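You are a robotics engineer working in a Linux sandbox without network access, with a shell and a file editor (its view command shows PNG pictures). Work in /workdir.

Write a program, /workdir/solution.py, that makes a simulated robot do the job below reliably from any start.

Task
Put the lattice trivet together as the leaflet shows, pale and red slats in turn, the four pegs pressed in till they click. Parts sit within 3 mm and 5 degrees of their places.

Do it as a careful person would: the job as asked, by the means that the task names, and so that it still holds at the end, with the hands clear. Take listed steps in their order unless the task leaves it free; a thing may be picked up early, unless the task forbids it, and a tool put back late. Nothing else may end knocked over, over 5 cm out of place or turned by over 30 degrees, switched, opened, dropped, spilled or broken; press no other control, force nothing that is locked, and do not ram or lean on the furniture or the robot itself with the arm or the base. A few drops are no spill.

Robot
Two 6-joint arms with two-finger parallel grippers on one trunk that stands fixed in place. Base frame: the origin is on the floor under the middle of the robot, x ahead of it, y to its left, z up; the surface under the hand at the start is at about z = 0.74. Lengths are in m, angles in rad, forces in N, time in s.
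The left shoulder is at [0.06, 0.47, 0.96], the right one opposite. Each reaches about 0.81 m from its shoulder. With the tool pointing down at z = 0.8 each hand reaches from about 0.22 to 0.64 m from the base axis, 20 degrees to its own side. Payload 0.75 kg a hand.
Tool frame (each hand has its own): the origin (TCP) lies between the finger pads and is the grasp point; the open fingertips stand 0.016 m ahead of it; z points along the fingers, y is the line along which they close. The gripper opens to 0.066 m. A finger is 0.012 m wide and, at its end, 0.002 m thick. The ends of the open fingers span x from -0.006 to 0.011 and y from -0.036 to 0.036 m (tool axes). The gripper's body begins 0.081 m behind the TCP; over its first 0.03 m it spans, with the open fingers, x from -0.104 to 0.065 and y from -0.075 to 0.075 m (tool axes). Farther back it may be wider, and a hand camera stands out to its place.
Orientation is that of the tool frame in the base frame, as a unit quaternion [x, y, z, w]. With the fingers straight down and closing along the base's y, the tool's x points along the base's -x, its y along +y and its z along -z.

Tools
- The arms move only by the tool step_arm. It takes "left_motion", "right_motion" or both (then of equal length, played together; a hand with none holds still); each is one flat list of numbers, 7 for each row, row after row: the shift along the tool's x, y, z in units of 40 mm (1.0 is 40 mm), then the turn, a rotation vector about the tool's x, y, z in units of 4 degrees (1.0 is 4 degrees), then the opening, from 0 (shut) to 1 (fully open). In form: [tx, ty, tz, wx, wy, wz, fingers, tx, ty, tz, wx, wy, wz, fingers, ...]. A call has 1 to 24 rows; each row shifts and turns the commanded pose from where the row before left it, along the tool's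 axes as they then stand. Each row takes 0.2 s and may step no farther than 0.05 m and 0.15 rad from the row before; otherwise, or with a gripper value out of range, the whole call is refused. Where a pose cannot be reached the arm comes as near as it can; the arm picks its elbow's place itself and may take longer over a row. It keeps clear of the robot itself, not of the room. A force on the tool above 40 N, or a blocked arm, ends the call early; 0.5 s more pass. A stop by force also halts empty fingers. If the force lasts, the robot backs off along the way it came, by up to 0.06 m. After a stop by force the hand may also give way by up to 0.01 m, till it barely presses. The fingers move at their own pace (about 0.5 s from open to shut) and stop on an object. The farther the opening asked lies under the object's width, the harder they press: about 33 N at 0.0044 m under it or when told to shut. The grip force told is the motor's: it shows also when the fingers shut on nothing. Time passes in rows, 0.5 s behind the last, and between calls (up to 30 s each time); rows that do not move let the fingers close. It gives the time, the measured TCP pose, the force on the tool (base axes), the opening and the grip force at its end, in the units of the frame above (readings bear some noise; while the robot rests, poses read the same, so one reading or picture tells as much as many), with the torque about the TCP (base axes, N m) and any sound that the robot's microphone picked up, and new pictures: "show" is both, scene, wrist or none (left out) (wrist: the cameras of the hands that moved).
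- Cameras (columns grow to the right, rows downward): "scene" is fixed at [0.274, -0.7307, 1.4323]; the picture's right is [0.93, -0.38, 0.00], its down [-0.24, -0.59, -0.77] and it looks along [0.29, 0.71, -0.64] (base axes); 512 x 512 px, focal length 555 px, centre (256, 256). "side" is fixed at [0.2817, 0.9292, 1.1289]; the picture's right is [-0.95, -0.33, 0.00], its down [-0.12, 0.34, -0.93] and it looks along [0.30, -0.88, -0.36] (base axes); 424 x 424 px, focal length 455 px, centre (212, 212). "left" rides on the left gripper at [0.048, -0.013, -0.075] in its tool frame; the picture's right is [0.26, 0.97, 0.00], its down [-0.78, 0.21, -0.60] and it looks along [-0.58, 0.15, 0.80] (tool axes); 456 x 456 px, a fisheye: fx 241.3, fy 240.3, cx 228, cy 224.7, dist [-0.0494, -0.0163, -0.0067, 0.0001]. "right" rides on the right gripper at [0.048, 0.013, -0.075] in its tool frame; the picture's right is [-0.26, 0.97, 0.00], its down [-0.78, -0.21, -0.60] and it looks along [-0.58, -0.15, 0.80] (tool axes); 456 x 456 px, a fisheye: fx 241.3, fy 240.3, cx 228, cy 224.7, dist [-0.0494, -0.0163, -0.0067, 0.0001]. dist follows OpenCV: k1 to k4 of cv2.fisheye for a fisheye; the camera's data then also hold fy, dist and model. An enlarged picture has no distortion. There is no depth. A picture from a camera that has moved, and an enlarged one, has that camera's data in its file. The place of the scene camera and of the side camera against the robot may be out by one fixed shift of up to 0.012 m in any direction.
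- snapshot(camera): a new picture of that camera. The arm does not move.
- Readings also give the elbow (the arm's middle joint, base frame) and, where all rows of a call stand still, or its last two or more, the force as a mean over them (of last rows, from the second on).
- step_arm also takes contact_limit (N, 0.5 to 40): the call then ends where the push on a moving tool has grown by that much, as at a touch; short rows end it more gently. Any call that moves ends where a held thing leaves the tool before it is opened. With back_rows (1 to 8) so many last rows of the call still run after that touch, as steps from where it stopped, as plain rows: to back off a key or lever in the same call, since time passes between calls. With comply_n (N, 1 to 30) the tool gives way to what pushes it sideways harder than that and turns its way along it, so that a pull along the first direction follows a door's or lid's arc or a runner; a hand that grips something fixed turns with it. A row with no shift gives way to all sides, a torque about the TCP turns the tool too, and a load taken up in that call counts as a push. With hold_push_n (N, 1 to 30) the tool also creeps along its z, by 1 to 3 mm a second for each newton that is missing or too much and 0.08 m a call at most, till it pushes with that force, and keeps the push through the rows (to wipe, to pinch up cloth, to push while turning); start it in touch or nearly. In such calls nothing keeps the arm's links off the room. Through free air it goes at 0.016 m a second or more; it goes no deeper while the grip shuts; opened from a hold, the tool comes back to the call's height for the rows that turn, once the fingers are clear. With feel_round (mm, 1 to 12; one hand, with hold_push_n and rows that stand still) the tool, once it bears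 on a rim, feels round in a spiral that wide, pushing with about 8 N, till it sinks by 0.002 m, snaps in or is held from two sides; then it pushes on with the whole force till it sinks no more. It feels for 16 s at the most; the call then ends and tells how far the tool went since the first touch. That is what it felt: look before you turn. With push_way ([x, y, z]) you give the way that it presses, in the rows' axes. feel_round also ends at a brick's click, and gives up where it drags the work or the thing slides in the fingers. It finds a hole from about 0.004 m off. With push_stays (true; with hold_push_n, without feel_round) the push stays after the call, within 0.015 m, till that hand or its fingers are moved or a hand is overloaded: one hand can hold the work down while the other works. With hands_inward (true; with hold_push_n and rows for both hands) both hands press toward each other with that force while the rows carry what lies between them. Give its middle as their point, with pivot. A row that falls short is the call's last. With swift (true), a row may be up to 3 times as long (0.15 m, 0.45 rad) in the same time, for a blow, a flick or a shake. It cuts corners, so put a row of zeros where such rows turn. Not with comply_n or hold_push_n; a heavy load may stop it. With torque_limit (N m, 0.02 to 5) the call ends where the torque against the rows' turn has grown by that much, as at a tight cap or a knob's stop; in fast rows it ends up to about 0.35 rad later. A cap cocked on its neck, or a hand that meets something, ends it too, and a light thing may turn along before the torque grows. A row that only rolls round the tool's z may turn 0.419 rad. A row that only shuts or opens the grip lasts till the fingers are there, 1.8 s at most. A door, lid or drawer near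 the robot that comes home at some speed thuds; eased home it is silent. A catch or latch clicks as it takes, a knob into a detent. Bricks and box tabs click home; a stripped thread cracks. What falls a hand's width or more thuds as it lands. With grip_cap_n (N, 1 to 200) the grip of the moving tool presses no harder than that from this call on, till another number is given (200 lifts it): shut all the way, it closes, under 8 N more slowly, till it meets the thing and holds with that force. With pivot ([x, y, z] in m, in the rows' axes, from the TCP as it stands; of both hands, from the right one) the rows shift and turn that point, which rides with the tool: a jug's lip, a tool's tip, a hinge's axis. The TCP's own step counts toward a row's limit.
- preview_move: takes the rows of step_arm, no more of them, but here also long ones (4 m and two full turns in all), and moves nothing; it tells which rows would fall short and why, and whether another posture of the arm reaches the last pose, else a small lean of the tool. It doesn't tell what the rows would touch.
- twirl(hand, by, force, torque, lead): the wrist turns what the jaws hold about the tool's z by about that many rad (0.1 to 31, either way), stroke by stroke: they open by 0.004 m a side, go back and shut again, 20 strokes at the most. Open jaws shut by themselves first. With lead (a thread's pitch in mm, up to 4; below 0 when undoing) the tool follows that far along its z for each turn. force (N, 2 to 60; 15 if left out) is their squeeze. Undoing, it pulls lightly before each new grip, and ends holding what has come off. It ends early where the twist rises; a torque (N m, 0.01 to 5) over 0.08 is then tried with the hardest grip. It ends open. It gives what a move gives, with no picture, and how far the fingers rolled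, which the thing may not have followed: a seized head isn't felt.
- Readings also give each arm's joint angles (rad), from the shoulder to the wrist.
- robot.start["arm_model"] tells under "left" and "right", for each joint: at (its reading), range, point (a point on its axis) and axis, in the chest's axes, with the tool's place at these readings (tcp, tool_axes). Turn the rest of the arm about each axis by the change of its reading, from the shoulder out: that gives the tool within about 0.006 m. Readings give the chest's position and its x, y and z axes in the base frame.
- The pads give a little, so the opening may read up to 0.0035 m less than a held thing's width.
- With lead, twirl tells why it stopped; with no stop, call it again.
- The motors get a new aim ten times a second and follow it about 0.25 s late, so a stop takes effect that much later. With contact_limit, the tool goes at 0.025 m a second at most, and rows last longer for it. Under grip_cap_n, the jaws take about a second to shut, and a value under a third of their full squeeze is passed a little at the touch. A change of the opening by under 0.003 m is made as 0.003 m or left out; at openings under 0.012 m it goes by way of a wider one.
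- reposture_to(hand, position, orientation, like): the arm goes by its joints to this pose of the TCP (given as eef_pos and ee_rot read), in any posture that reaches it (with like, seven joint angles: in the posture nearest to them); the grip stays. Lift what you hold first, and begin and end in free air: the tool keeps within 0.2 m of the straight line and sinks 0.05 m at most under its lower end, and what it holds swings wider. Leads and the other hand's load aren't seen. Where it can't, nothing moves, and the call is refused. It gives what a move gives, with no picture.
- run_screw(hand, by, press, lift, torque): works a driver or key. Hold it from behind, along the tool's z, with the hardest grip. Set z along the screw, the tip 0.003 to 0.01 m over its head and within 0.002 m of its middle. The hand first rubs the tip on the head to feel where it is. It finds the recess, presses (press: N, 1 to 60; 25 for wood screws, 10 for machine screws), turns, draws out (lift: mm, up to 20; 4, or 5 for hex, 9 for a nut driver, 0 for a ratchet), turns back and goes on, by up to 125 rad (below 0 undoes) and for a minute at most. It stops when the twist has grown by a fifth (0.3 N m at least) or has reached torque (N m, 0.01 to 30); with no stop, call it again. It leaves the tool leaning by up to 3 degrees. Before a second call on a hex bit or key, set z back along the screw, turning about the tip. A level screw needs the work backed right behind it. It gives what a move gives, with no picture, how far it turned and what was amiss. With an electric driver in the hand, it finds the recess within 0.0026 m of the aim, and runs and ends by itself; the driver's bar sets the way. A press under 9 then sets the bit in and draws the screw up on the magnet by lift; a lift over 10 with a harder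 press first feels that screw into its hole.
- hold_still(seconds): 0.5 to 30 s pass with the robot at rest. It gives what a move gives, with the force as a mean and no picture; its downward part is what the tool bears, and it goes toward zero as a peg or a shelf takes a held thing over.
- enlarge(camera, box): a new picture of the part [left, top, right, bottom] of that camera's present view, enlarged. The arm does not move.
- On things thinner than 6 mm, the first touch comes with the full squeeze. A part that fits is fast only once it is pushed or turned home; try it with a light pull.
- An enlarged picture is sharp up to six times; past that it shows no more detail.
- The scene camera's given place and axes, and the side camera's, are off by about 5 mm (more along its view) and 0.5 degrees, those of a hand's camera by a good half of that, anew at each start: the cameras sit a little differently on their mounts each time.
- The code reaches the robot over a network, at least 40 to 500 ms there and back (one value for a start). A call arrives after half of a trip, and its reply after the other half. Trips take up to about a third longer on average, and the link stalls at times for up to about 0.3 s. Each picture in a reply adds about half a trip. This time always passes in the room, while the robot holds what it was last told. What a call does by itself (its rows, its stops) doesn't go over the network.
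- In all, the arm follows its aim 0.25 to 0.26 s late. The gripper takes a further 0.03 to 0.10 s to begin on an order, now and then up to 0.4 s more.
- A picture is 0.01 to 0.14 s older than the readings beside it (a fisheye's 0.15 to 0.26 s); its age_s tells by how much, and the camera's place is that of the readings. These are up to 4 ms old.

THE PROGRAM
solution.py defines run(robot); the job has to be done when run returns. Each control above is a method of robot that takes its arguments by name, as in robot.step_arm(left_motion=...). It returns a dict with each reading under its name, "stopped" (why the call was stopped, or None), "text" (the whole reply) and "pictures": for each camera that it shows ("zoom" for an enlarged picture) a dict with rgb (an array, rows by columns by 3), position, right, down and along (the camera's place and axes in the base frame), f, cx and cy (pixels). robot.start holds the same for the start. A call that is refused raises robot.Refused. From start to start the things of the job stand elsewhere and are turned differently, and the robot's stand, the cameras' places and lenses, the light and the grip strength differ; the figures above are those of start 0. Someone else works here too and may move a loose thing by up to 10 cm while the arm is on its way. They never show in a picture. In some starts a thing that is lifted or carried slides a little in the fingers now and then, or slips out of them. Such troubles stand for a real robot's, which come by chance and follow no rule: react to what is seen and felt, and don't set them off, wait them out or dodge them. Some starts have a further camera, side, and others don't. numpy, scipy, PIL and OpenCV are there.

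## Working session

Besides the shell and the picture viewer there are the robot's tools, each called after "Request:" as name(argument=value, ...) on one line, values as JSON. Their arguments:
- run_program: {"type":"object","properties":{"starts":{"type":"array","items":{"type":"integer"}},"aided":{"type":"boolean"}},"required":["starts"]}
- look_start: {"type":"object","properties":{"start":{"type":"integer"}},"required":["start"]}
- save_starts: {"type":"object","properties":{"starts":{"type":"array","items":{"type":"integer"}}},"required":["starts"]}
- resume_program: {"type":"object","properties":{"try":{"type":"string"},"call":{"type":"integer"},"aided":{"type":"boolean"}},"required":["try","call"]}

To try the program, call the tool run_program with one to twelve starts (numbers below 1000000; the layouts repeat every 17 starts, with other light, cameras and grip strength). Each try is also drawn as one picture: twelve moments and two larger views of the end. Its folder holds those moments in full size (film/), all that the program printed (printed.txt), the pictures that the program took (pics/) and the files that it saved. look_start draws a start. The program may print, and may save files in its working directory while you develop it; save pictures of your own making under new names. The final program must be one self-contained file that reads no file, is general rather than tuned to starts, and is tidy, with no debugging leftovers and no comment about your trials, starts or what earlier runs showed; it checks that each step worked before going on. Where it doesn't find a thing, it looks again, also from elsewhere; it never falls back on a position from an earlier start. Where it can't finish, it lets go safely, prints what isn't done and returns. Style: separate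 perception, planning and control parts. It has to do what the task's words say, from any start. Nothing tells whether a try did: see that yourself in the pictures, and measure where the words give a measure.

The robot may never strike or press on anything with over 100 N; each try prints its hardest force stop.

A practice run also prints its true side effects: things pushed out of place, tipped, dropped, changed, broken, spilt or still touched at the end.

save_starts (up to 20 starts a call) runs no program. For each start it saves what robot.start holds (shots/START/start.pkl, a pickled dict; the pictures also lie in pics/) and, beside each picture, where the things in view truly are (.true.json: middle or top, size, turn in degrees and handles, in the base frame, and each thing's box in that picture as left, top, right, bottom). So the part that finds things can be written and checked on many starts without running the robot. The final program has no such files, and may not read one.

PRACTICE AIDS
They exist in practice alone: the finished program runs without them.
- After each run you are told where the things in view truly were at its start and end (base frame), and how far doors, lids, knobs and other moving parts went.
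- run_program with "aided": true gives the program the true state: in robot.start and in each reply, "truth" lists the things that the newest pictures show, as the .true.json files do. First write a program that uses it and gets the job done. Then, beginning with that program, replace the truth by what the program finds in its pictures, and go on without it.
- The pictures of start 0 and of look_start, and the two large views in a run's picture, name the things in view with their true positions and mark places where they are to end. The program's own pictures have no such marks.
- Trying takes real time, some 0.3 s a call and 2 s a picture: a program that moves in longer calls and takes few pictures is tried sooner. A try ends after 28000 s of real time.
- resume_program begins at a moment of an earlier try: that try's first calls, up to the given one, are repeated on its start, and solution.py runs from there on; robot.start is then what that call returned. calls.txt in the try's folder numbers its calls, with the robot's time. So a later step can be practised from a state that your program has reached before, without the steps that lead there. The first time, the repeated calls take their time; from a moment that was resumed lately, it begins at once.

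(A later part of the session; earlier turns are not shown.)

```bash
cd /workdir; sed -n 1,330p src/p4_plan.py
```

```text
# =============================================================================
# Planning: clearance, routes and views
# =============================================================================

EASY_STRETCH, FULL_STRETCH = 0.555, 0.594
DOWN = spin(Y, np.pi)


@functools.lru_cache(None)
def hand_at(millimetres):
    return Hand(millimetres * MM)


def hand_for(gap):
    return hand_at(round(gap / MM))


def hand_clearance(tools, gap, things, **options):
    hand = hand_for(gap)
    return clearance(apply(tools, hand.points), things, hand.margins, **options)


def strain(arm, tools):
    """How hard it is for the arm to take up tool poses; infinite where it can't."""
    costs = np.full(tools.shape[:-2], np.inf)
    able = arm.kinematics.reaches(tools, FULL_STRETCH)
    joints = arm.kinematics.joints(tools[able])
    room = np.minimum(joints - JOINT_LOW, JOINT_HIGH - joints).min(-1)
    stretch = (arm.kinematics.stretch(tools[able]) - EASY_STRETCH) / (FULL_STRETCH - EASY_STRETCH)
    costs[able] = 2 * np.maximum(stretch, 0) ** 2 + 4 * np.maximum(0.25 - room, 0) + 0.1 * np.abs(joints[:, 3])
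    return costs


def plan_route(arm, goal, things):
    """Joint postures that lead to a goal with the hand and its load clear of the things."""
    start, best = arm.joints, (-np.inf, None)
    for lift in (0, 0.1, 0.2, 0.35, 0.5):
        raised = np.array([0, -lift, 0, 0, 0, 0])
        path = np.array([start, start + raised, goal + raised, goal])
        tools = arm.kinematics.tool(np.vstack([np.linspace(a, b, n) for a, b, n in zip(path, path[1:], (5, 40, 5))]))
        room = hand_clearance(tools, arm.gap, things)
        if arm.load:
            room = np.minimum(room, clearance(apply(tools @ arm.load.pose, arm.load.shape.points), things))
        spare = (room - min(0.018, room[0] - MM, room[-1] - MM)).min()
        best = max(best, (spare, path[1:] if lift else path[-1:]), key=lambda option: option[0])
        if spare >= 0:
            break
    if best[0] < -0.01:
        raise Trouble("no free way for the arm")
    return best[1]


def plan_view(arm, points, things, distance, side=Z, screens=()):
    """Joints from which the hand camera sees the points past the screens, as nearly as it can from one side."""
    centre = points.mean(0)
    yaw, lean, heading, aim = combinations(np.arange(18) * 20, (0, 15, 30, 45), np.arange(8) * 45, (5, 20, 35))
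    turns = spin(Z, heading * DEG) @ spin(Y, lean * DEG) @ spin(Z, yaw * DEG) @ DOWN
    tools = shift(centre) @ turns @ shift(-arm.mount[:3, 3] - distance * turn(np.outer(-aim * DEG, Y)) @ Z)
    costs = strain(arm, tools)
    tools, costs = tools[costs < 2], costs[costs < 2]
    cameras, joints = tools @ arm.mount, arm.kinematics.joints(tools)
    free = arm.lens.open_pixels(arm.mount, FULL_OPENING, 6).astype(np.uint8)
    if len(tools):
        hidden = 1 - sample(free, arm.lens.project(apply(inverse(cameras), points)), cv2.INTER_NEAREST).mean(1)
        askew = np.arccos(np.clip(unit(cameras[:, :3, 3] - centre) @ side, -1, 1))
        for screen in screens:
            back, grown = inverse(screen.pose), screen.shape.boxes + np.array([[-0.004], [0.004]])
            hidden += first_hit(apply(back, centre[None])[0], apply(back, cameras[:, :3, 3]), grown) < 1
        costs = 0.3 * costs + 4 * hidden + askew + 0.03 * np.abs(joints - arm.joints).sum(1)
    for batch in np.array_split(np.argsort(costs), 10):
        clear = batch[hand_clearance(tools[batch], FULL_OPENING, things) >= 0.02]
        if len(clear):
            return joints[clear[0]]
    return None


def view_side(bearing, slant):
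    """The direction from what is looked at to the camera."""
    return turn(bearing * Z) @ turn(slant * Y) @ Z


def rest_posture(arm):
    sign = arm.kinematics.sign
    return arm.kinematics.joints(flat_pose(0.34, -sign * 0.54, 1.0, -sign * 0.25) @ DOWN)


# =============================================================================
# Planning: grasps
# =============================================================================

LENGTHWISE_COST, LENGTHWISE_WIDTH = 3.0, 0.029


class Grasps:
    """Tool poses in a shape's frame, the widths between the pads, and how poor each grasp is."""

    def __init__(self, families):
        self.poses = np.vstack([family[0] for family in families])
        self.widths, self.costs = [np.hstack([np.broadcast_to(family[i], len(family[0])) for family in families])
                                   for i in (1, 2)]


def pinch(lean, behind):
    """The tool pointing down at a lean, with the origin this far behind its fingertips."""
    return spin(Y, lean) @ DOWN @ shift(np.multiply.outer(behind, Z) - FINGERTIP)


def pinch_top(offset, top, depth, lean):
    """The tool leaning along x, with its lowest corner this deep under the top."""
    height = top - depth + 0.006 * np.cos(lean) + FINGERTIP_HALF_WIDTH * np.abs(np.sin(lean))
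    return flat_pose(offset, 0, height, 0) @ pinch(lean, 0.006)


def peg_grasps():
    """Across the head or the shaft; or from end to end where it lies."""
    lean, behind, on_shaft = combinations(np.arange(-180, 180, 6) * DEG, np.array([3, 5, 7]) * MM, (0, 1))
    poses = flat_pose(0, 0, -0.020 * on_shaft, 0) @ pinch(lean, behind)
    sound = (on_shaft == 0) | (np.abs(lean) > 55 * DEG)
    across = poses[sound], np.where(on_shaft, 0.008, 0.018)[sound], (150 * (0.007 - behind) + 0.3 * on_shaft)[sound]
    way, lean = combinations((-1, 1), np.arange(-54, 55, 12) * DEG)
    poses = shift(-0.013 * Z) @ spin(Y, -PEG_LYING) @ spin(Z, way * np.pi / 2) @ pinch(lean, 0 * lean)
    return [across, (poses, PEG.size[2], LENGTHWISE_COST)]


def bar_grasps(shape):
    """Across a bar from any of its faces."""
    face, lean, offset = combinations(np.arange(2 if shape is END_BAR else 4), np.arange(-48, 49, 6) * DEG, shape.teeth)
    height, width = shape.size[2 - face % 2], shape.size[1 + face % 2]
    poses = spin(X, face * np.pi / 2) @ pinch_top(offset, height / 2, np.minimum(height - 0.0025, 0.013), lean)
    return [(poses, width, 1.2 * lean ** 2 + 5 * (offset / shape.size[0]) ** 2)]


def tooth_grasps(shape):
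    """With the fingertips in two notches of a bar that lies on its side."""
    tooth, lean, flip = combinations(shape.teeth[1:-1], np.arange(0, 43, 6) * DEG, (0, np.pi))
    poses = pinch_top(0, 0.006, 0.009, lean) @ shift(FINGERTIP) @ spin(Z, flip) @ shift(-FINGERTIP)
    fingers = apply(poses, finger_corners(0, np.linspace(0.016, 0, 9)).reshape(-1, 3))
    inmost = np.where(fingers[..., 2] < 0.007, fingers[..., 0], np.inf).min(1)
    lying = pose(np.c_[shape.way * Z, shape.way * X, Y], np.outer(tooth, X))
    poses = lying @ shift(np.outer(shape.notch_floor + MM - inmost, X)) @ poses
    return [(poses, shape.tooth_width, LENGTHWISE_COST + 1.2 * lean ** 2 + 5 * np.abs(tooth))]


@functools.lru_cache(None)
def grasps_of(shape):
    if shape is PEG:
        return Grasps(peg_grasps())
    return Grasps(bar_grasps(shape) + ([] if shape is END_BAR else tooth_grasps(shape)))


def grasp_costs(arm, tools, widths, things, play, tight_cost=np.inf):
    """The cost of tool poses at which the fingers stand this far open on each side; tight ones may brush things."""
    costs = np.where(tools[..., 2, 2] < -0.45, strain(arm, tools), np.inf)
    for width in np.unique(widths):
        able = np.isfinite(costs) & (widths == width)
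        room = hand_clearance(tools[able], width + 2 * play, things, enough=0.005)
        costs[able] += np.select([room > 0.001, room > -0.001], [100 * (0.005 - room), tight_cost - 500 * room], np.inf)
    return costs


# =============================================================================
# Planning: from where a part lies to its place
# =============================================================================

PICK_PLAY, RELEASE_PLAY, HANDOVER_PLAY = 0.003, 0.002, 0.006
HANDOVER_COST, SLIDE_COST, TIGHT_COST, SET_DOWN_COST = 2.5, 2.5, 6.0, 9.0
STANDING_BONUS = 2.0
MEETING_SPOT = np.array([0.36, 0, 0.89])


def release_place(scene, step):
    """Where the hand lets go of a step's part: pegs are pressed the last of their way."""
    shape, place = STEPS[step]
    return scene.frame.pose @ shift(0.009 * Z * (shape is PEG)) @ place


def fitting_options(arm, scene, steps, poses, widths):
    """For each step and way round: the part's pose, and the cost of each grasp there."""
    places = np.array([release_place(scene, step) @ STEPS[step][0].symmetries for step in steps])
    costs = grasp_costs(arm, places[:, :, None] @ poses, widths, scene.things(), RELEASE_PLAY)
    return places, costs + hides_tip(arm, poses) * (STEPS[steps[0]][0] is PEG)


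def fitting_costs(arms, scene, steps):
    """For each arm, the cost of fitting the part of one of these steps with each grasp."""
    grasps = grasps_of(STEPS[steps[0]][0])
    return {arm: fitting_options(arm, scene, steps, grasps.poses, grasps.widths)[1].min((0, 1)) for arm in arms}


def plan_fitting(arm, scene, steps):
    """The cost, the step and the pose for the part in the hand."""
    places, costs = fitting_options(arm, scene, steps, inverse(arm.load.pose)[None], arm.gap)
    best = np.unravel_index(np.argmin(costs), costs.shape)[:2]
    return costs.min(), steps[best[0]], places[best]


class Entry:
    """How a held runner or slat is worked down into a place. Lengths are in mm: along it, across it and up.

    A runner goes in with its near end first, is drawn back against that slot's end, and then lowers its far end.
    """

    RUNNER_PITCH, NEAR_END_IN = 2.2 * DEG, 17.5
    ZIGZAG = np.array([(0, 0), (1, 1), (-1, -1), (1, -1), (-1, 1), (0, 0)])
    ROUND = np.array([(0, 1), (0, -1), (1, 0), (0.7, 0.7), (-0.7, 0.7), (-1, 0), (-0.7, -0.7), (0.7, -0.7), (0, 0)])

    def __init__(self, arm, place):
        self.runner = arm.load.shape is RUNNER
        self.basis = place @ spin(Z, np.pi * ((inverse(place) @ shift(arm.kinematics.shoulder))[0, 3] > 0))
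        self.grasp = inverse(self.basis) @ place @ inverse(arm.load.pose)
        self.top = 29 if self.runner else 20

    def height(self, tool):
        return (inverse(self.basis) @ tool @ inverse(self.grasp))[2, 3] / MM

    def tools(self, offsets, heights):
        along, across = np.transpose(offsets) * MM
        heights = np.broadcast_to(heights, along.shape)
        places = flat_pose(along, across, heights * MM, 0)
        if self.runner and heights[0] > self.NEAR_END_IN:
            places = shift(2.5 * MM * X) @ places
        elif self.runner:
            places = flat_pose(along / 2 - 3 * MM, across / 2, heights * MM, across / RUNNER.size[0])
        return self.basis @ places @ spin(Y, -self.RUNNER_PITCH * self.runner * np.clip(heights / 10, 0, 1)) @ self.grasp

    def above(self, rise):
        return self.tools([(0, 0)], self.top + rise)[0]

    def descent(self, height):
        """Tool poses that go on down from a height."""
        floor = 14 if self.runner and height > self.NEAR_END_IN else -2
        return self.tools(self.ZIGZAG * self.runner, np.linspace(height, max(height - 7, floor), len(self.ZIGZAG)))

    def shake(self, height, sway):
        """Tool poses that move the part about where it hangs."""
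        return self.tools(sway * self.ROUND, height)


def plan_probes(scene, step):
    """Where to feel for a peg's hole around its place; a bar with one peg in it only swings about that."""
    if scene.peg_in(BAR_OF[step]):
        return np.outer([0, 2.8, -2.8, 1.4, -1.4, 5, -5], scene.frame.pose[:3, 0]) * MM
    return np.vstack([0 * X, turn(np.outer([0, 2, 4, 1, 3, 5], 60 * DEG * Z)) @ X * 2.8 * MM])


def hides_tip(arm, grasps):
    """Whether a peg's head hides its tip from the camera of the hand that holds it."""
    eyes = (grasps @ arm.mount)[..., :3, 3]
    return norm(eyes[..., :2]) < 0.52 * eyes[..., 2]


def plan_lookouts(helper, arm, spot, things):
    """Postures in which a helper sees what an arm holds over a spot; two for a peg whose tip that arm can't see."""
    home, across = unit((helper.kinematics.shoulder - spot) * [1, 1, 0]), unit(arm.tool[:3, 1] * [1, 1, 0])
    blind = arm.load.shape is PEG and hides_tip(arm, inverse(arm.load.pose))
    region, postures = square(spot, max(0.05, 0.4 * arm.load.shape.size[0])), []
    for side in turn(np.outer([-0.7, 0.7], Z)) @ home if blind else [across * np.sign(across @ home)]:
        views = (plan_view(helper, region, things + arm.bulk, distance, unit(side + 0.6 * Z), arm.bulk[:2])
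                 for distance in (0.26, 0.36, 0.46))
        postures += itertools.islice((joints for joints in views if joints is not None), 1)
    return postures


def plan_upright(tool, peg, tips):
    """Tool poses that stand a peg, now at a pose in the tool at another, upright with its tip at these spots."""
    tilt = np.cross(peg[:3, 2], Z)
    return shift(tips) @ pose(turn(tilt * (norm(tilt) > 1.5 * DEG))) @ shift(-tip_of(peg)) @ tool


def plan_touch(arms, spots, things):
    """The arm, and its poses in which the shut fingertips lie on these spots in turn; or None."""
    heading, lean, roll = combinations(np.arange(24) * 15 * DEG, np.arange(0, 56, 5) * DEG, np.arange(12) * 30 * DEG)
    touches = spin(Z, heading) @ spin(Y, lean) @ DOWN @ spin(Z, roll) @ shift(-FINGERTIP)
    tips = apply(touches, finger_corners(0, FINGERTIP[2:]).reshape(-1, 3))
    tools = shift(spots[:, None] - np.outer(tips[..., 2].min(1), Z)) @ touches
    options = []
    for arm in arms:
        costs = strain(arm, tools).max(0) + 2 * lean ** 2 + 0.02 * np.abs(arm.kinematics.joints(tools[0]) - arm.joints).sum(1)
        best = np.argsort(costs)[:600]
        clear = np.minimum(*[hand_clearance(shift(rise * Z) @ tools[:, best], gap, things).min(0)
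                             for rise, gap in ((0, 0), (0.04, FULL_OPENING))]) > 0.004
        options += [(costs[i], arm, tools[:, i]) for i in best[clear][:1] if np.isfinite(costs[i])]
    return min(options, key=lambda option: option[0])[1:] if options else None


def plan_press(arms, scene, step):
    """The arm, and the pose in the frame's frame, in which its shut fingertips lie on a seated peg."""
    top = apply(scene.frame.pose @ STEPS[step][1], np.array([PEG.bounds[1, 2] * Z]))
    touch = plan_touch(arms, top, [thing for thing in scene.things() if norm(thing.position - top[0]) > 0.02])
    if not touch:
        raise Trouble("no way to press the peg")
    return touch[0], inverse(scene.frame.pose) @ touch[1][0]


def meeting_tools(arm):
    """Poses in which an arm can hold a part out to the other one."""
    heading, lean, roll = combinations(np.arange(-60, 61, 20), np.arange(15, 91, 15), np.arange(18) * 20)
    turns = spin(Z, (heading + 90 * arm.kinematics.sign) * DEG) @ spin(Y, -lean * DEG) @ DOWN @ spin(Z, roll * DEG)
    tools = np.vstack([shift(MEETING_SPOT + rise * Z) @ turns for rise in (-0.03, 0.04)])
    costs = strain(arm, tools) + 3 * (tools[:, 2, 3] - MEETING_SPOT[2])
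    return tools[costs < 0.6], costs[costs < 0.6]


def plan_handover(giver, taker, load, width, scene, onward, twice=True):
    """The cost from here on, the giver's pose, and the taker's grasp and its width."""
    shape, grasps = load.shape, grasps_of(load.shape)
    takes = (shape.symmetries[::1 + (shape is PEG), None] @ grasps.poses).reshape(-1, 4, 4)
    kinds = np.arange(len(takes)) % len(grasps.poses)
    later = np.minimum(onward[taker], onward[giver].min() + HANDOVER_COST if twice else np.inf)
    costs = (grasps.costs + later)[kinds]
    costs[((load.pose @ takes)[:, 2, 2] > 0.3) | (np.maximum(width, grasps.widths[kinds]) > LENGTHWISE_WIDTH)] = np.inf
    for gap in np.unique(grasps.widths):
        able = np.isfinite(costs) & (grasps.widths[kinds] == gap)
        room = hand_clearance(load.pose @ takes[able], gap + 2 * HANDOVER_PLAY, [Thing(hand_for(width + 0.01), pose())],
                              enough=0.012, floor=-np.inf)
        costs[able] += np.where(room > 0.003, 60 * (0.012 - room), np.inf)
    best = np.argsort(costs)[:min(150, np.isfinite(costs).sum())]
    gives, efforts = meeting_tools(giver)
    things = scene.things()
    clear = np.minimum(hand_clearance(gives, width, things), clearance(apply(gives @ load.pose, shape.points), things))
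    gives, efforts = gives[clear > 0.018], efforts[clear > 0.018]
    tools = (gives @ load.pose)[:, None] @ takes[best]
    facing = taker.kinematics.sign * tools[..., 1, 2] > 0.25
    totals = np.where(facing, costs[best] + efforts[:, None], np.inf)
    totals[facing] += np.maximum(strain(taker, tools[facing]), strain(taker, tools[facing] @ shift(-0.06 * Z)))
    for _ in range(min(8, totals.size)):
        give, take = np.unravel_index(np.argmin(totals), totals.shape)
        cost, kind = totals[give, take], kinds[best[take]]
        if not np.isfinite(cost):
            break
```

```bash
cd /workdir; sed -n 331,600p src/p4_plan.py; cat src/p5_arm.py
```

```text
        if hand_clearance(tools[give, take][None], FULL_OPENING, things)[0] < 0.015:
            totals[give, take] = np.inf
            continue
        if later[kind] < onward[taker][kind]:
            held = Thing(shape, inverse(takes[best[take]]))
            cost += plan_handover(taker, giver, held, grasps.widths[kind], scene, onward, False)[0] - later[kind]
        if np.isfinite(cost):
            return cost + HANDOVER_COST, gives[give], takes[best[take]], grasps.widths[kind]
        totals[:, kinds[best] == kind] = np.inf
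    return np.inf, None, None, None


class Pick:
    """An arm's grasp of a part. The part squares up to the hold as the fingers shut from their span."""

    def __init__(self, arm, part, kind, approach, span, cost):
        grasps = grasps_of(part.shape)
        self.arm, self.part, self.kind, self.approach, self.span, self.cost = arm, part, kind, approach, span, cost
        self.load, self.width = Thing(part.shape, inverse(grasps.poses[kind])), grasps.widths[kind]

    @property
    def tool(self):
        return self.part.pose @ self.approach


def picks_of(arm, part, things):
    """The best way to take a part with each of its grasps; askew ones are for parts far away."""
    shape, grasps = part.shape, grasps_of(part.shape)
    sunk = ground(part.points, [thing for thing in things if thing.shape is BOARD]) - part.points[:, 2]
    where = shift(sunk[sunk < 0.005].max(initial=0) * Z) @ part.pose
    slants = [(roll, 0) for roll in ((0,) if shape is PEG else (0, -8, 8, -16, 16, -24, 24))]
    if norm((part.position - arm.kinematics.shoulder)[:2]) > EASY_STRETCH:
        slants += [(0, way * skew) for skew in (14, 28, 40, 54, 68)[:5 if shape is PEG else 3] for way in (-1, 1)]
    picks = {}
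    for roll, skew in np.array(slants) * DEG:
        squared = where @ spin(X, roll) @ shape.symmetries[:, None] @ grasps.poses
        pads = shift((squared @ shift(FINGERTIP - 0.005 * Z))[..., :3, 3])
        swing = pads @ spin(Z, skew) @ inverse(pads)
        tools = swing @ squared
        spans = np.minimum(grasps.widths / np.cos(skew) + 0.025 * np.abs(np.tan(skew)), FULL_OPENING - 2 * PICK_PLAY)
        costs = grasp_costs(arm, tools, spans, things, PICK_PLAY, TIGHT_COST) + grasps.costs
        costs += 12 * abs(roll) + 4 * abs(skew) + 4 * tools[..., 2, 1] ** 2
        if abs(skew) > (30 * DEG if shape is PEG else 0):
            reach = np.abs(grasps.poses[:, :3] @ np.r_[FINGERTIP, 1])[:, 0] + grasps.widths / 2 * np.abs(np.tan(skew))
            costs[:, (grasps.widths > LENGTHWISE_WIDTH) | (reach > shape.size[0] / 2 - 0.007) & (shape is not PEG)] = np.inf
        able = np.isfinite(costs)
        if skew and able.any():
            swept = apply(swing[able] @ where, shape.points)
            costs[able] += 2 * (clearance(swept, [thing for thing in things if thing.shape is not BOARD], floor=0) < 0.002)
        for kind in np.flatnonzero(able.any(0)):
            way = np.argmin(costs[:, kind])
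            if kind not in picks or costs[way, kind] < picks[kind].cost:
                picks[kind] = Pick(arm, part, kind, inverse(where) @ tools[way, kind], spans[kind], costs[way, kind])
    return list(picks.values())


def stands(part):
    """Whether a part is an upright peg; that can be gripped in few ways, and is best used while many holes are free."""
    return part.shape is PEG and part.pose[2, 2] > 0.9


def plan_pick(arms, scene, steps, failed):
    """The pick that leads best to one of these steps: directly, by the other hand or by setting down; or None."""
    shape, onward = STEPS[steps[0]][0], fitting_costs(arms, scene, steps)
    picks = [pick for arm in arms for part in scene.loose if part.shape is shape
             for pick in picks_of(arm, part, scene.things(without=part))]
    if not picks:
        return None
    for pick, tool in itertools.product(picks, failed):
        miss = twist_of(inverse(tool) @ pick.tool)
        pick.cost += 2 * (norm(miss[3:]) < 0.02 and norm(miss[:3]) < 0.3)
    totals = {pick: pick.cost + min(onward[pick.arm][pick.kind] - STANDING_BONUS * stands(pick.part), SET_DOWN_COST)
              for pick in picks}
    tried = set()
    for pick in sorted(picks, key=lambda pick: pick.cost):
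        hold = inverse(pick.load.pose)
        family = (pick.arm, pick.width, tuple(np.round(hold[:3, 2] * 1.5)), round(hold[0, 3] / 0.03))
        if pick.cost + HANDOVER_COST + 0.3 < min(totals.values()) and family not in tried and len(tried) < 8:
            tried.add(family)
            taker = arms[pick.arm is arms[0]]
            later = plan_handover(pick.arm, taker, pick.load, pick.width, scene, onward)[0]
            totals[pick] = min(totals[pick], pick.cost + later)
    return min(totals, key=totals.get)


def plan_slide(arms, scene, part, cost):
    """An arm and its poses that press on a part and slide it to where it costs less to grip; or None."""
    things, (bottom, top) = scene.things(without=part), part.extent[:, 2]
    obstacles = [thing for thing in things if thing.extent[1, 2] > bottom + 0.004]
    slides = np.arange(9)[:, None] * 0.01 * (turn(np.outer(yaw_of(part.pose) + np.arange(24) * 15 * DEG, Z)) @ X)[:, None]
    room = clearance(part.points + slides[..., None, :], obstacles, enough=0.025, floor=0)
    free = np.logical_and.accumulate(room > min(room[0, 0], 0.004) - 5e-4, 1) & (np.arange(9) > 1)
    slides, room = slides[free], room[free]
    away = np.min([norm(part.position + slides - arm.kinematics.shoulder) for arm in arms], 0)
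    plans = []
    for slide in slides[np.argsort(10 * np.maximum(away, 0.55) - 80 * room + 4 * norm(slides))[:12]]:
        picks = [pick.cost for arm in arms for pick in picks_of(arm, Thing(part.shape, shift(slide) @ part.pose), things)]
        plans.append((min(picks, default=20) + 0.1 * len(plans), slide))
    plans = sorted((plan for plan in plans if plan[0] + SLIDE_COST < cost), key=lambda plan: plan[0])
    for (_, slide), share in itertools.product(plans[:4], (0.15, -0.15, 0.4, -0.4)):
        spot = np.r_[apply(part.pose, np.array([share * part.shape.size[0] * X]))[0, :2], top]
        touch = plan_touch(arms, spot + np.outer(np.linspace(0, 1, 4), slide + 0.004 * unit(slide)), things)
        if touch:
            return touch
    return None


def plan_set_down(arm, scene):
    """A tool pose that lays the load on a free and level spot in easy reach."""
    shape, sign = arm.load.shape, arm.kinematics.sign
    rests = [spin(X, np.arange(4) * np.pi / 2)]
    if shape is PEG:
        rests = [spin(Y, tilt) @ shape.symmetries for tilt in (PEG_LYING, 65 * DEG, 50 * DEG)]
    tools = [min(rest @ inverse(arm.load.pose), key=lambda tool: tool[2, 2] + abs(tool[2, 1])) for rest in rests]
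    tool = next((tool for tool in tools if tool[2, 2] < -0.6 and abs(tool[2, 1]) < 0.3), DOWN @ shift(-arm.load.position))
    points = apply(tool @ arm.load.pose, shape.points)
    x, y, yaw = combinations(np.arange(0.24, 0.61, 0.02), -sign * np.arange(0, 0.5, 0.02), np.arange(24) * 15 * DEG)
    under = apply(flat_pose(x, y, 0, yaw), box_points([points.min(0) * [1, 1, 0], points.max(0) * [1, 1, 0]], 0.02))
    room = room_at(room_map(scene.table, [thing for thing in scene.things() if thing.shape is not BOARD]), as_complex(under))
    heights = ground(under, scene.fixtures)
    free = (room.min(1) > 0.012) & (np.ptp(heights, axis=1) < MM)
    lowest = min(points[:, 2].min() - 0.0015, hand_clearance(tool[None], arm.gap + 0.008, [], floor=0)[0] - 0.0015)
    tools = flat_pose(x, y, heights[:, 0] - lowest, yaw)[free] @ tool
    away = as_complex(tools[:, :3, 3] - arm.kinematics.shoulder)
    costs = grasp_costs(arm, tools, arm.gap, scene.things(), 0) + 15 * np.maximum(0.07 - room[free].min(1), 0)
    costs += 3 * np.abs(np.abs(away) - 0.42) + 0.5 * np.abs(np.sin(yaw[free] - np.angle(away)))
    if not np.isfinite(costs).any():
        raise Trouble(f"no room to set the {shape.name} down")
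    return tools[np.argmin(costs)]


# =============================================================================
# Planning: dragging the frame into both arms' reach
# =============================================================================
# Places on the table are complex numbers here, headings complex numbers of length one.

STROKE_STEP, STROKE_COST = 0.012, 0.6
FRICTION_RADIUS = 0.13
WALL_GRIPS = np.array([complex(x, y) for x in np.linspace(-0.1, 0.1, 7) for y in (-0.080, 0.080)])


def as_complex(points):
    return points[..., 0] + 1j * points[..., 1]


def lean_strain(arm, spots, axes, leans):
    """A quick guess of the cost to work at spots with the hand leaning along axes."""
    home = as_complex(arm.kinematics.shoulder) - spots
    along = np.abs(home if axes is None else (home * axes.conj()).real)
    costs = []
    for lean in np.array(leans) * DEG:
        back, drop = HAND * np.sin(lean), HAND * (1 - np.cos(lean))
        stretch = np.sqrt(np.abs(home) ** 2 - 2 * back * along + back ** 2 + drop ** 2)
        over = np.maximum(stretch - EASY_STRETCH, 0) / (FULL_STRETCH - EASY_STRETCH)
        costs.append(2 * over * np.minimum(over, 1) + 1.2 * lean ** 2)
    return np.min(costs, 0)


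def awkwardness(arms, spots, headings, steps):
    """How hard these steps are with the frame at these spots and headings."""
    total = 0
    for shape, place in steps:
        axes, leans = (None, (0, 25, 42)) if shape is PEG else (headings * as_complex(place[:3, 0]), (6, 20, 34))
        places = spots + headings * as_complex(place[:3, 3])
        costs = [lean_strain(arm, places, axes, leans) for arm in arms]
        by_hand = {"runner": (0, 1.5), "end bar": (0, 0), "peg": (0, 0)}.get(shape.name, (1.5, 0))
        total = total + np.minimum(costs[0] + by_hand[0], costs[1] + by_hand[1])
        total = total + 15 * np.maximum(TRUNK.extent[1, 0] + 0.075 - places.real, 0) * (shape is PEG)
    return total


def room_map(table, things):
    """How far each cell of the map lies from the things and the table's edge."""
    return cv2.distanceTransform(np.uint8(table & ~footprints(things)), cv2.DIST_L2, 5) * MAP_CELL


def room_at(room, spots):
    cells = (spots - complex(*MAP_CORNER)) / MAP_CELL + (0.5 + 0.5j)
    return room[np.clip(cells.real.astype(int), 0, MAP_SHAPE[0] - 1), np.clip(cells.imag.astype(int), 0, MAP_SHAPE[1] - 1)]


def strokes_from(arms, spot, heading, room):
    """Every straight pull at the frame's wall that is free: its grip, its way and its effort."""
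    outline = np.unique(as_complex(box_points(FRAME.bounds, 0.02)))
    outline = outline[(np.abs(outline.real) > 0.144) | (np.abs(outline.imag) > 0.084)]
    least = min(0.008, room_at(room, spot + heading * outline).min())
    grips, pulls = combinations(WALL_GRIPS, STROKE_STEP * np.exp(1j * np.arange(24) * 15 * DEG))
    headings = np.full((len(grips), 1), heading)
    for _ in range(16):
        swing = ((headings[:, -1] * grips).conj() * pulls).imag / (FRICTION_RADIUS ** 2 + np.abs(grips) ** 2)
        headings = np.c_[headings, headings[:, -1] * np.exp(1j * swing)]
    hands = (spot + heading * grips)[:, None] + np.outer(pulls, np.arange(17))
    spots = hands - headings * grips[:, None]
    efforts = np.min([np.maximum.accumulate(lean_strain(arm, hands, headings, (0, 15, 30)), 1) for arm in arms], 0)
    gaps = room_at(room, spots[..., None] + headings[..., None] * outline).min(-1)
    free = np.logical_and.accumulate((gaps >= least) & (efforts < 1.6), 1)
    stroke, length = np.nonzero(free[:, 2:])
    length += 2
    efforts = 0.3 * efforts[stroke, length] + 40 * np.maximum(0.02 - gaps[stroke, length], 0) ** 1.2
    ways = [(grips[i], spots[i, :n + 1], headings[i, :n + 1]) for i, n in zip(stroke, length)]
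    return ways, spots[stroke, length], headings[stroke, length], efforts


def plan_drags(arms, place, steps, room):
    """Series of up to three strokes with what they cost, best first; one is to leave the frame be."""
    spot, heading = as_complex(place[:3, 3]), as_complex(place[:3, 0])
    plans = [(awkwardness(arms, np.array([spot]), np.array([heading]), steps)[0], [])]
    beam = [(0, [], spot, heading)]
    for _ in range(3):
        grown = {}
        for spent, strokes, spot, heading in beam:
            ways, spots, headings, efforts = strokes_from(arms, spot, heading, room)
            costs = spent + STROKE_COST + efforts + awkwardness(arms, spots, headings, steps)
            for i in np.argsort(costs)[:400]:
                cell = (np.round(spots[i] / 0.02), round(np.angle(headings[i] ** 2) / (16 * DEG)))
                if costs[i] < grown.get(cell, [np.inf])[0]:
                    grown[cell] = (costs[i], spent + STROKE_COST + efforts[i], strokes + [ways[i]], spots[i], headings[i])
        best = sorted(grown.values(), key=lambda entry: entry[0])[:24]
        plans += [(entry[0], entry[2]) for entry in best]
        beam = [entry[1:] for entry in best]
    return sorted(plans, key=lambda plan: plan[0])


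def stroke_places(stroke):
    _, spots, headings = stroke
    return flat_pose(spots.real, spots.imag, TABLE + FRAME_HEIGHT, np.angle(headings))


def plan_stroke(arms, stroke, scene):
    """The arm and its tool poses for a stroke, or None."""
    places, grip = stroke_places(stroke), stroke[0]
    flips, leans = combinations((0, np.pi), np.arange(-36, 37, 6) * DEG)
    grasps = flat_pose(grip.real, grip.imag, 0, flips) @ pinch_top(0, 0, 0.015, leans)
    tools = places @ grasps[:, None]
    options = []
    for arm in arms:
        costs = grasp_costs(arm, tools, 0.010, scene.things(without=scene.frame, fitted=False), 0.003).max(1)
        costs += grasp_costs(arm, tools[:, 0], 0.010, scene.things(), 0.003) + leans ** 2
        costs[np.ptp(arm.kinematics.joints(tools), axis=1).max(1) > 2.5] = np.inf
        options.append((costs.min(), arm, tools[np.argmin(costs)]))
    cost, arm, tools = min(options, key=lambda option: option[0])
    return (arm, tools) if np.isfinite(cost) else None
# =============================================================================
# Control: one arm
# =============================================================================

FAST, SLOW = 0.04, 0.002
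EMPTY_GAP = 0.004


class Link:
    """The robot, and the readings that it gave last."""

    def __init__(self, robot):
        self.robot, self.reply = robot, robot.start

    def call(self, control, **arguments):
        try:
            self.reply = {**self.reply, **getattr(self.robot, control)(**arguments)}
        except self.robot.Refused as refusal:
            raise Trouble(f"{control} was refused: {refusal}") from None
        return self.reply

    def heard(self, sound):
        return any(line.startswith("heard") and sound in line for line in self.reply["text"].splitlines())


class Arm:
    """Moves one arm to true poses, making up for its joints' offsets, sag and friction."""

    FRICTION = np.array([2.4, 5.8, 6.3, 2.2, 2.9, 2.8]) * 1e-3
    SLACK = np.array([0.5, 1.5, 1.5, 1.5, 2.0, 1.5]) * 1e-3
    COMPLIANCE = np.array([3.2, 3.2, 3.2, 15, 15, 15]) * 1e-3
    ROW_SHIFT, ROW_TURN, MOST_ROWS = 0.04, 4 * DEG, 24

    def __init__(self, link, side):
        self.link, self.side = link, side
        self.nominal = self.kinematics = Kinematics(side)
        self.lens = Lens(link.reply["pictures"][side])
        self.mount = inverse(self.read_tool) @ camera_pose(link.reply["pictures"][side])
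        self.command = self.aim = self.joints
        self.ways = np.zeros(6)
        self.reset_trim()
        self.opening = 1.0
        self.load = self.table_colour = None

    def reading(self, name):
        return np.array(self.link.reply[f"{self.side}_{name}"])

    @property
    def read_tool(self):
        return pose(Rotation.from_quat(self.reading("ee_rot")).as_matrix(), self.reading("eef_pos"))

    @property
    def joints(self):
        return self.nominal.joints(self.read_tool)

    @property
    def tool(self):
        return self.kinematics.tool(self.joints)

    @property
    def gap(self):
        return float(self.reading("finger_gap"))

    @property
    def force(self):
        return self.reading("wrist_force")

    @property
    def held(self):
        """The load in the base frame."""
        return Thing(self.load.shape, self.tool @ self.load.pose)

    @property
    def bulk(self):
        """The hand, the forearm and the load, as things in the other arm's way."""
        forearm = self.kinematics.links(self.joints)[0] @ spin(Y, self.joints[2])
        return [Thing(hand_for(self.gap), self.tool), Thing(FOREARM_BULK, forearm)] + ([self.held] if self.load else [])

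    def picture(self, calibrated=True):
        return Picture(self, self.link.call("snapshot", camera=self.side)["pictures"][self.side], calibrated)

    def close_up(self, points):
        """An enlarged picture of these points."""
        pixels = self.lens.project(apply(inverse(self.tool @ self.mount), points))
        size = int(np.clip(np.ptp(pixels, axis=0).max() + 30, 80, self.lens.size))
        corner = np.clip((pixels.min(0) + pixels.max(0) - size) / 2, 0, self.lens.size - size).astype(int)
        reply = self.link.call("enlarge", camera=self.side, box=np.r_[corner, corner + size].tolist())
        return Picture(self, reply["pictures"]["zoom"])

    def check_hold(self):
        if self.load and self.gap < EMPTY_GAP:
            raise Trouble(f"the {self.load.shape.name} has left the {self.side} hand")

    def reset_trim(self):
        """Forgets what was learnt about each joint's sag and friction, which change with the posture."""
        self.trim, self.trim_doubt = np.zeros((6, 2)), np.tile(np.diag([0.002, 0.0015]) ** 2, (6, 1, 1))

    def lead(self, joints):
        """How far the command has to be ahead of joints that move in their present ways."""
        load = self.kinematics.shoulder_load(joints)
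        sag = np.array([0, 0.002 + 0.0032 * load, 0.0055, 0, 0, 0])
        return self.ways * (self.FRICTION + [0, 0.002 * load, 0, 0, 0, 0] + self.trim[:, 1]) - sag + self.trim[:, 0]

    def reposture(self, command):
        """Goes by the joints to a posture in free air, if there is a way; this also makes the command known."""
        goal = self.nominal.tool(command)
        with contextlib.suppress(Trouble):
            self.link.call("reposture_to", hand=self.side, position=goal[:3, 3].tolist(),
                           orientation=Rotation.from_matrix(goal[:3, :3]).as_quat().tolist(),
                           like=np.insert(command, 2, 0).tolist())
            self.command = command
        self.check_hold()

    def lose_track(self):
        """Takes the command to lie where the arm has come to rest."""
        self.ways = np.zeros(6)
        self.reset_trim()
        self.command = self.joints + self.lead(self.joints)

    def send(self, commands, still=1, **options):
        """Plays joint commands as rows; tells whether they ran to their end."""
        poses = self.nominal.tool(np.array([self.command] + list(commands) + list(commands[-1:]) * still))
        steps = twist_of(inverse(poses[:-1]) @ poses[1:])
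        rows = np.c_[steps[:, 3:] / self.ROW_SHIFT, steps[:, :3] / self.ROW_TURN, np.full(len(steps), self.opening)]
        self.command = commands[-1]
        for batch in np.array_split(rows, -(-len(rows) // self.MOST_ROWS)):
            if self.link.call("step_arm", **{self.side + "_motion": batch.ravel().tolist()}, **options)["stopped"]:
                self.lose_track()
                self.check_hold()
                return False
        self.check_hold()
        return True

    def rows_between(self, start, end, pace):
        """Joint commands from start to end that move the tool by at most pace each."""
        tools = self.nominal.tool(np.linspace(start, end, 9))
        steps = twist_of(inverse(tools[:-1]) @ tools[1:])
        count = 8 * max(norm(steps[:, 3:]).max() / pace, norm(steps[:, :3]).max() / min(0.135, 6 * pace))
        return list(np.linspace(start, end, int(count) + 2)[1:])

    def levers(self, joints):
        """How fast the tool rises with each joint."""
        return (self.kinematics.tool(joints + MM * np.eye(6)) - self.kinematics.tool(joints))[:, 2, 3] / MM

    def follow(self, path, pace=FAST, push=0, **options):
        """Moves through true joint postures, bearing down with a push."""
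        joints, commands = self.joints, [self.command]
        windup = -push * self.COMPLIANCE * self.levers(joints)
        for goal in path:
            moving = np.abs(goal - joints) > np.where((goal - joints) * self.ways > 0, 0, self.SLACK)
            self.ways = np.where(moving, np.sign(goal - joints), self.ways)
            commands += self.rows_between(commands[-1], joints + self.lead(joints) + windup, max(pace, 2 * SLOW))[:-1]
            joints = np.where(moving, goal, joints)
            commands += self.rows_between(commands[-1], joints + self.lead(joints) + windup, pace)
        self.aim = joints
        return self.send(commands[1:], **options)

    def line(self, goal, pace=FAST / 2, **options):
        """Moves the tool straight to a pose."""
        step = twist_of(inverse(self.tool) @ goal)
        count = int(max(norm(step[3:]) / 0.015, norm(step[:3]) / 0.1)) + 1
        tools = between(self.tool, goal, np.arange(1, count + 1) / count)
        return self.follow(self.kinematics.joints(tools), pace, **options)

    def ease(self, goal, **options):
        """Moves slowly through free air to a pose, and learns from each joint's miss; gives the tool's miss."""
        if self.line(goal, SLOW, **options):
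            effects = np.c_[np.ones(6), self.ways]
            spreads = (self.trim_doubt @ effects[..., None])[..., 0]
            gains = spreads / ((spreads * effects).sum(1, keepdims=True) + 0.0004 ** 2)
            self.trim += gains * np.clip(self.aim - self.joints, -0.02, 0.02)[:, None]
            self.trim_doubt += 0.0005 ** 2 * np.eye(2) - gains[..., None] * spreads[:, None]
            note('   ease', (self.tool - goal)[:3, 3] * 1000, (self.joints - self.aim) * 1000, self.ways.astype(int))
        return norm((self.tool - goal)[:3, 3])

    def settle(self, goal):
        """Eases to a pose till the tool stands plumb with it."""
        for _ in range(4):
            self.ease(goal)
            if norm((self.tool - goal)[:3, 3] * [1, 1, 0.5]) < 0.8 * MM:
                break

    def bear_down(self, tool, force):
        """Presses straight down with a force, keeping the hand plumb over a tool pose."""
        goal = self.kinematics.joints(shift((self.tool - tool)[2, 3] * Z) @ tool)
        levers = self.levers(goal)
        self.ways = np.where(np.abs(levers) > 0.03, -np.sign(levers), self.ways)
        self.trim[:, 0] += 0.6 * (goal - self.joints)
        command = goal + self.lead(goal) - force * self.COMPLIANCE * levers
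        return self.send(self.rows_between(self.command, command, SLOW), still=2)

    def grip(self, gap, **options):
        """Opens or shuts the fingers towards a gap."""
        self.opening = float(np.clip(gap / FULL_OPENING, 0, 1))
        self.send([self.command], **options)
```

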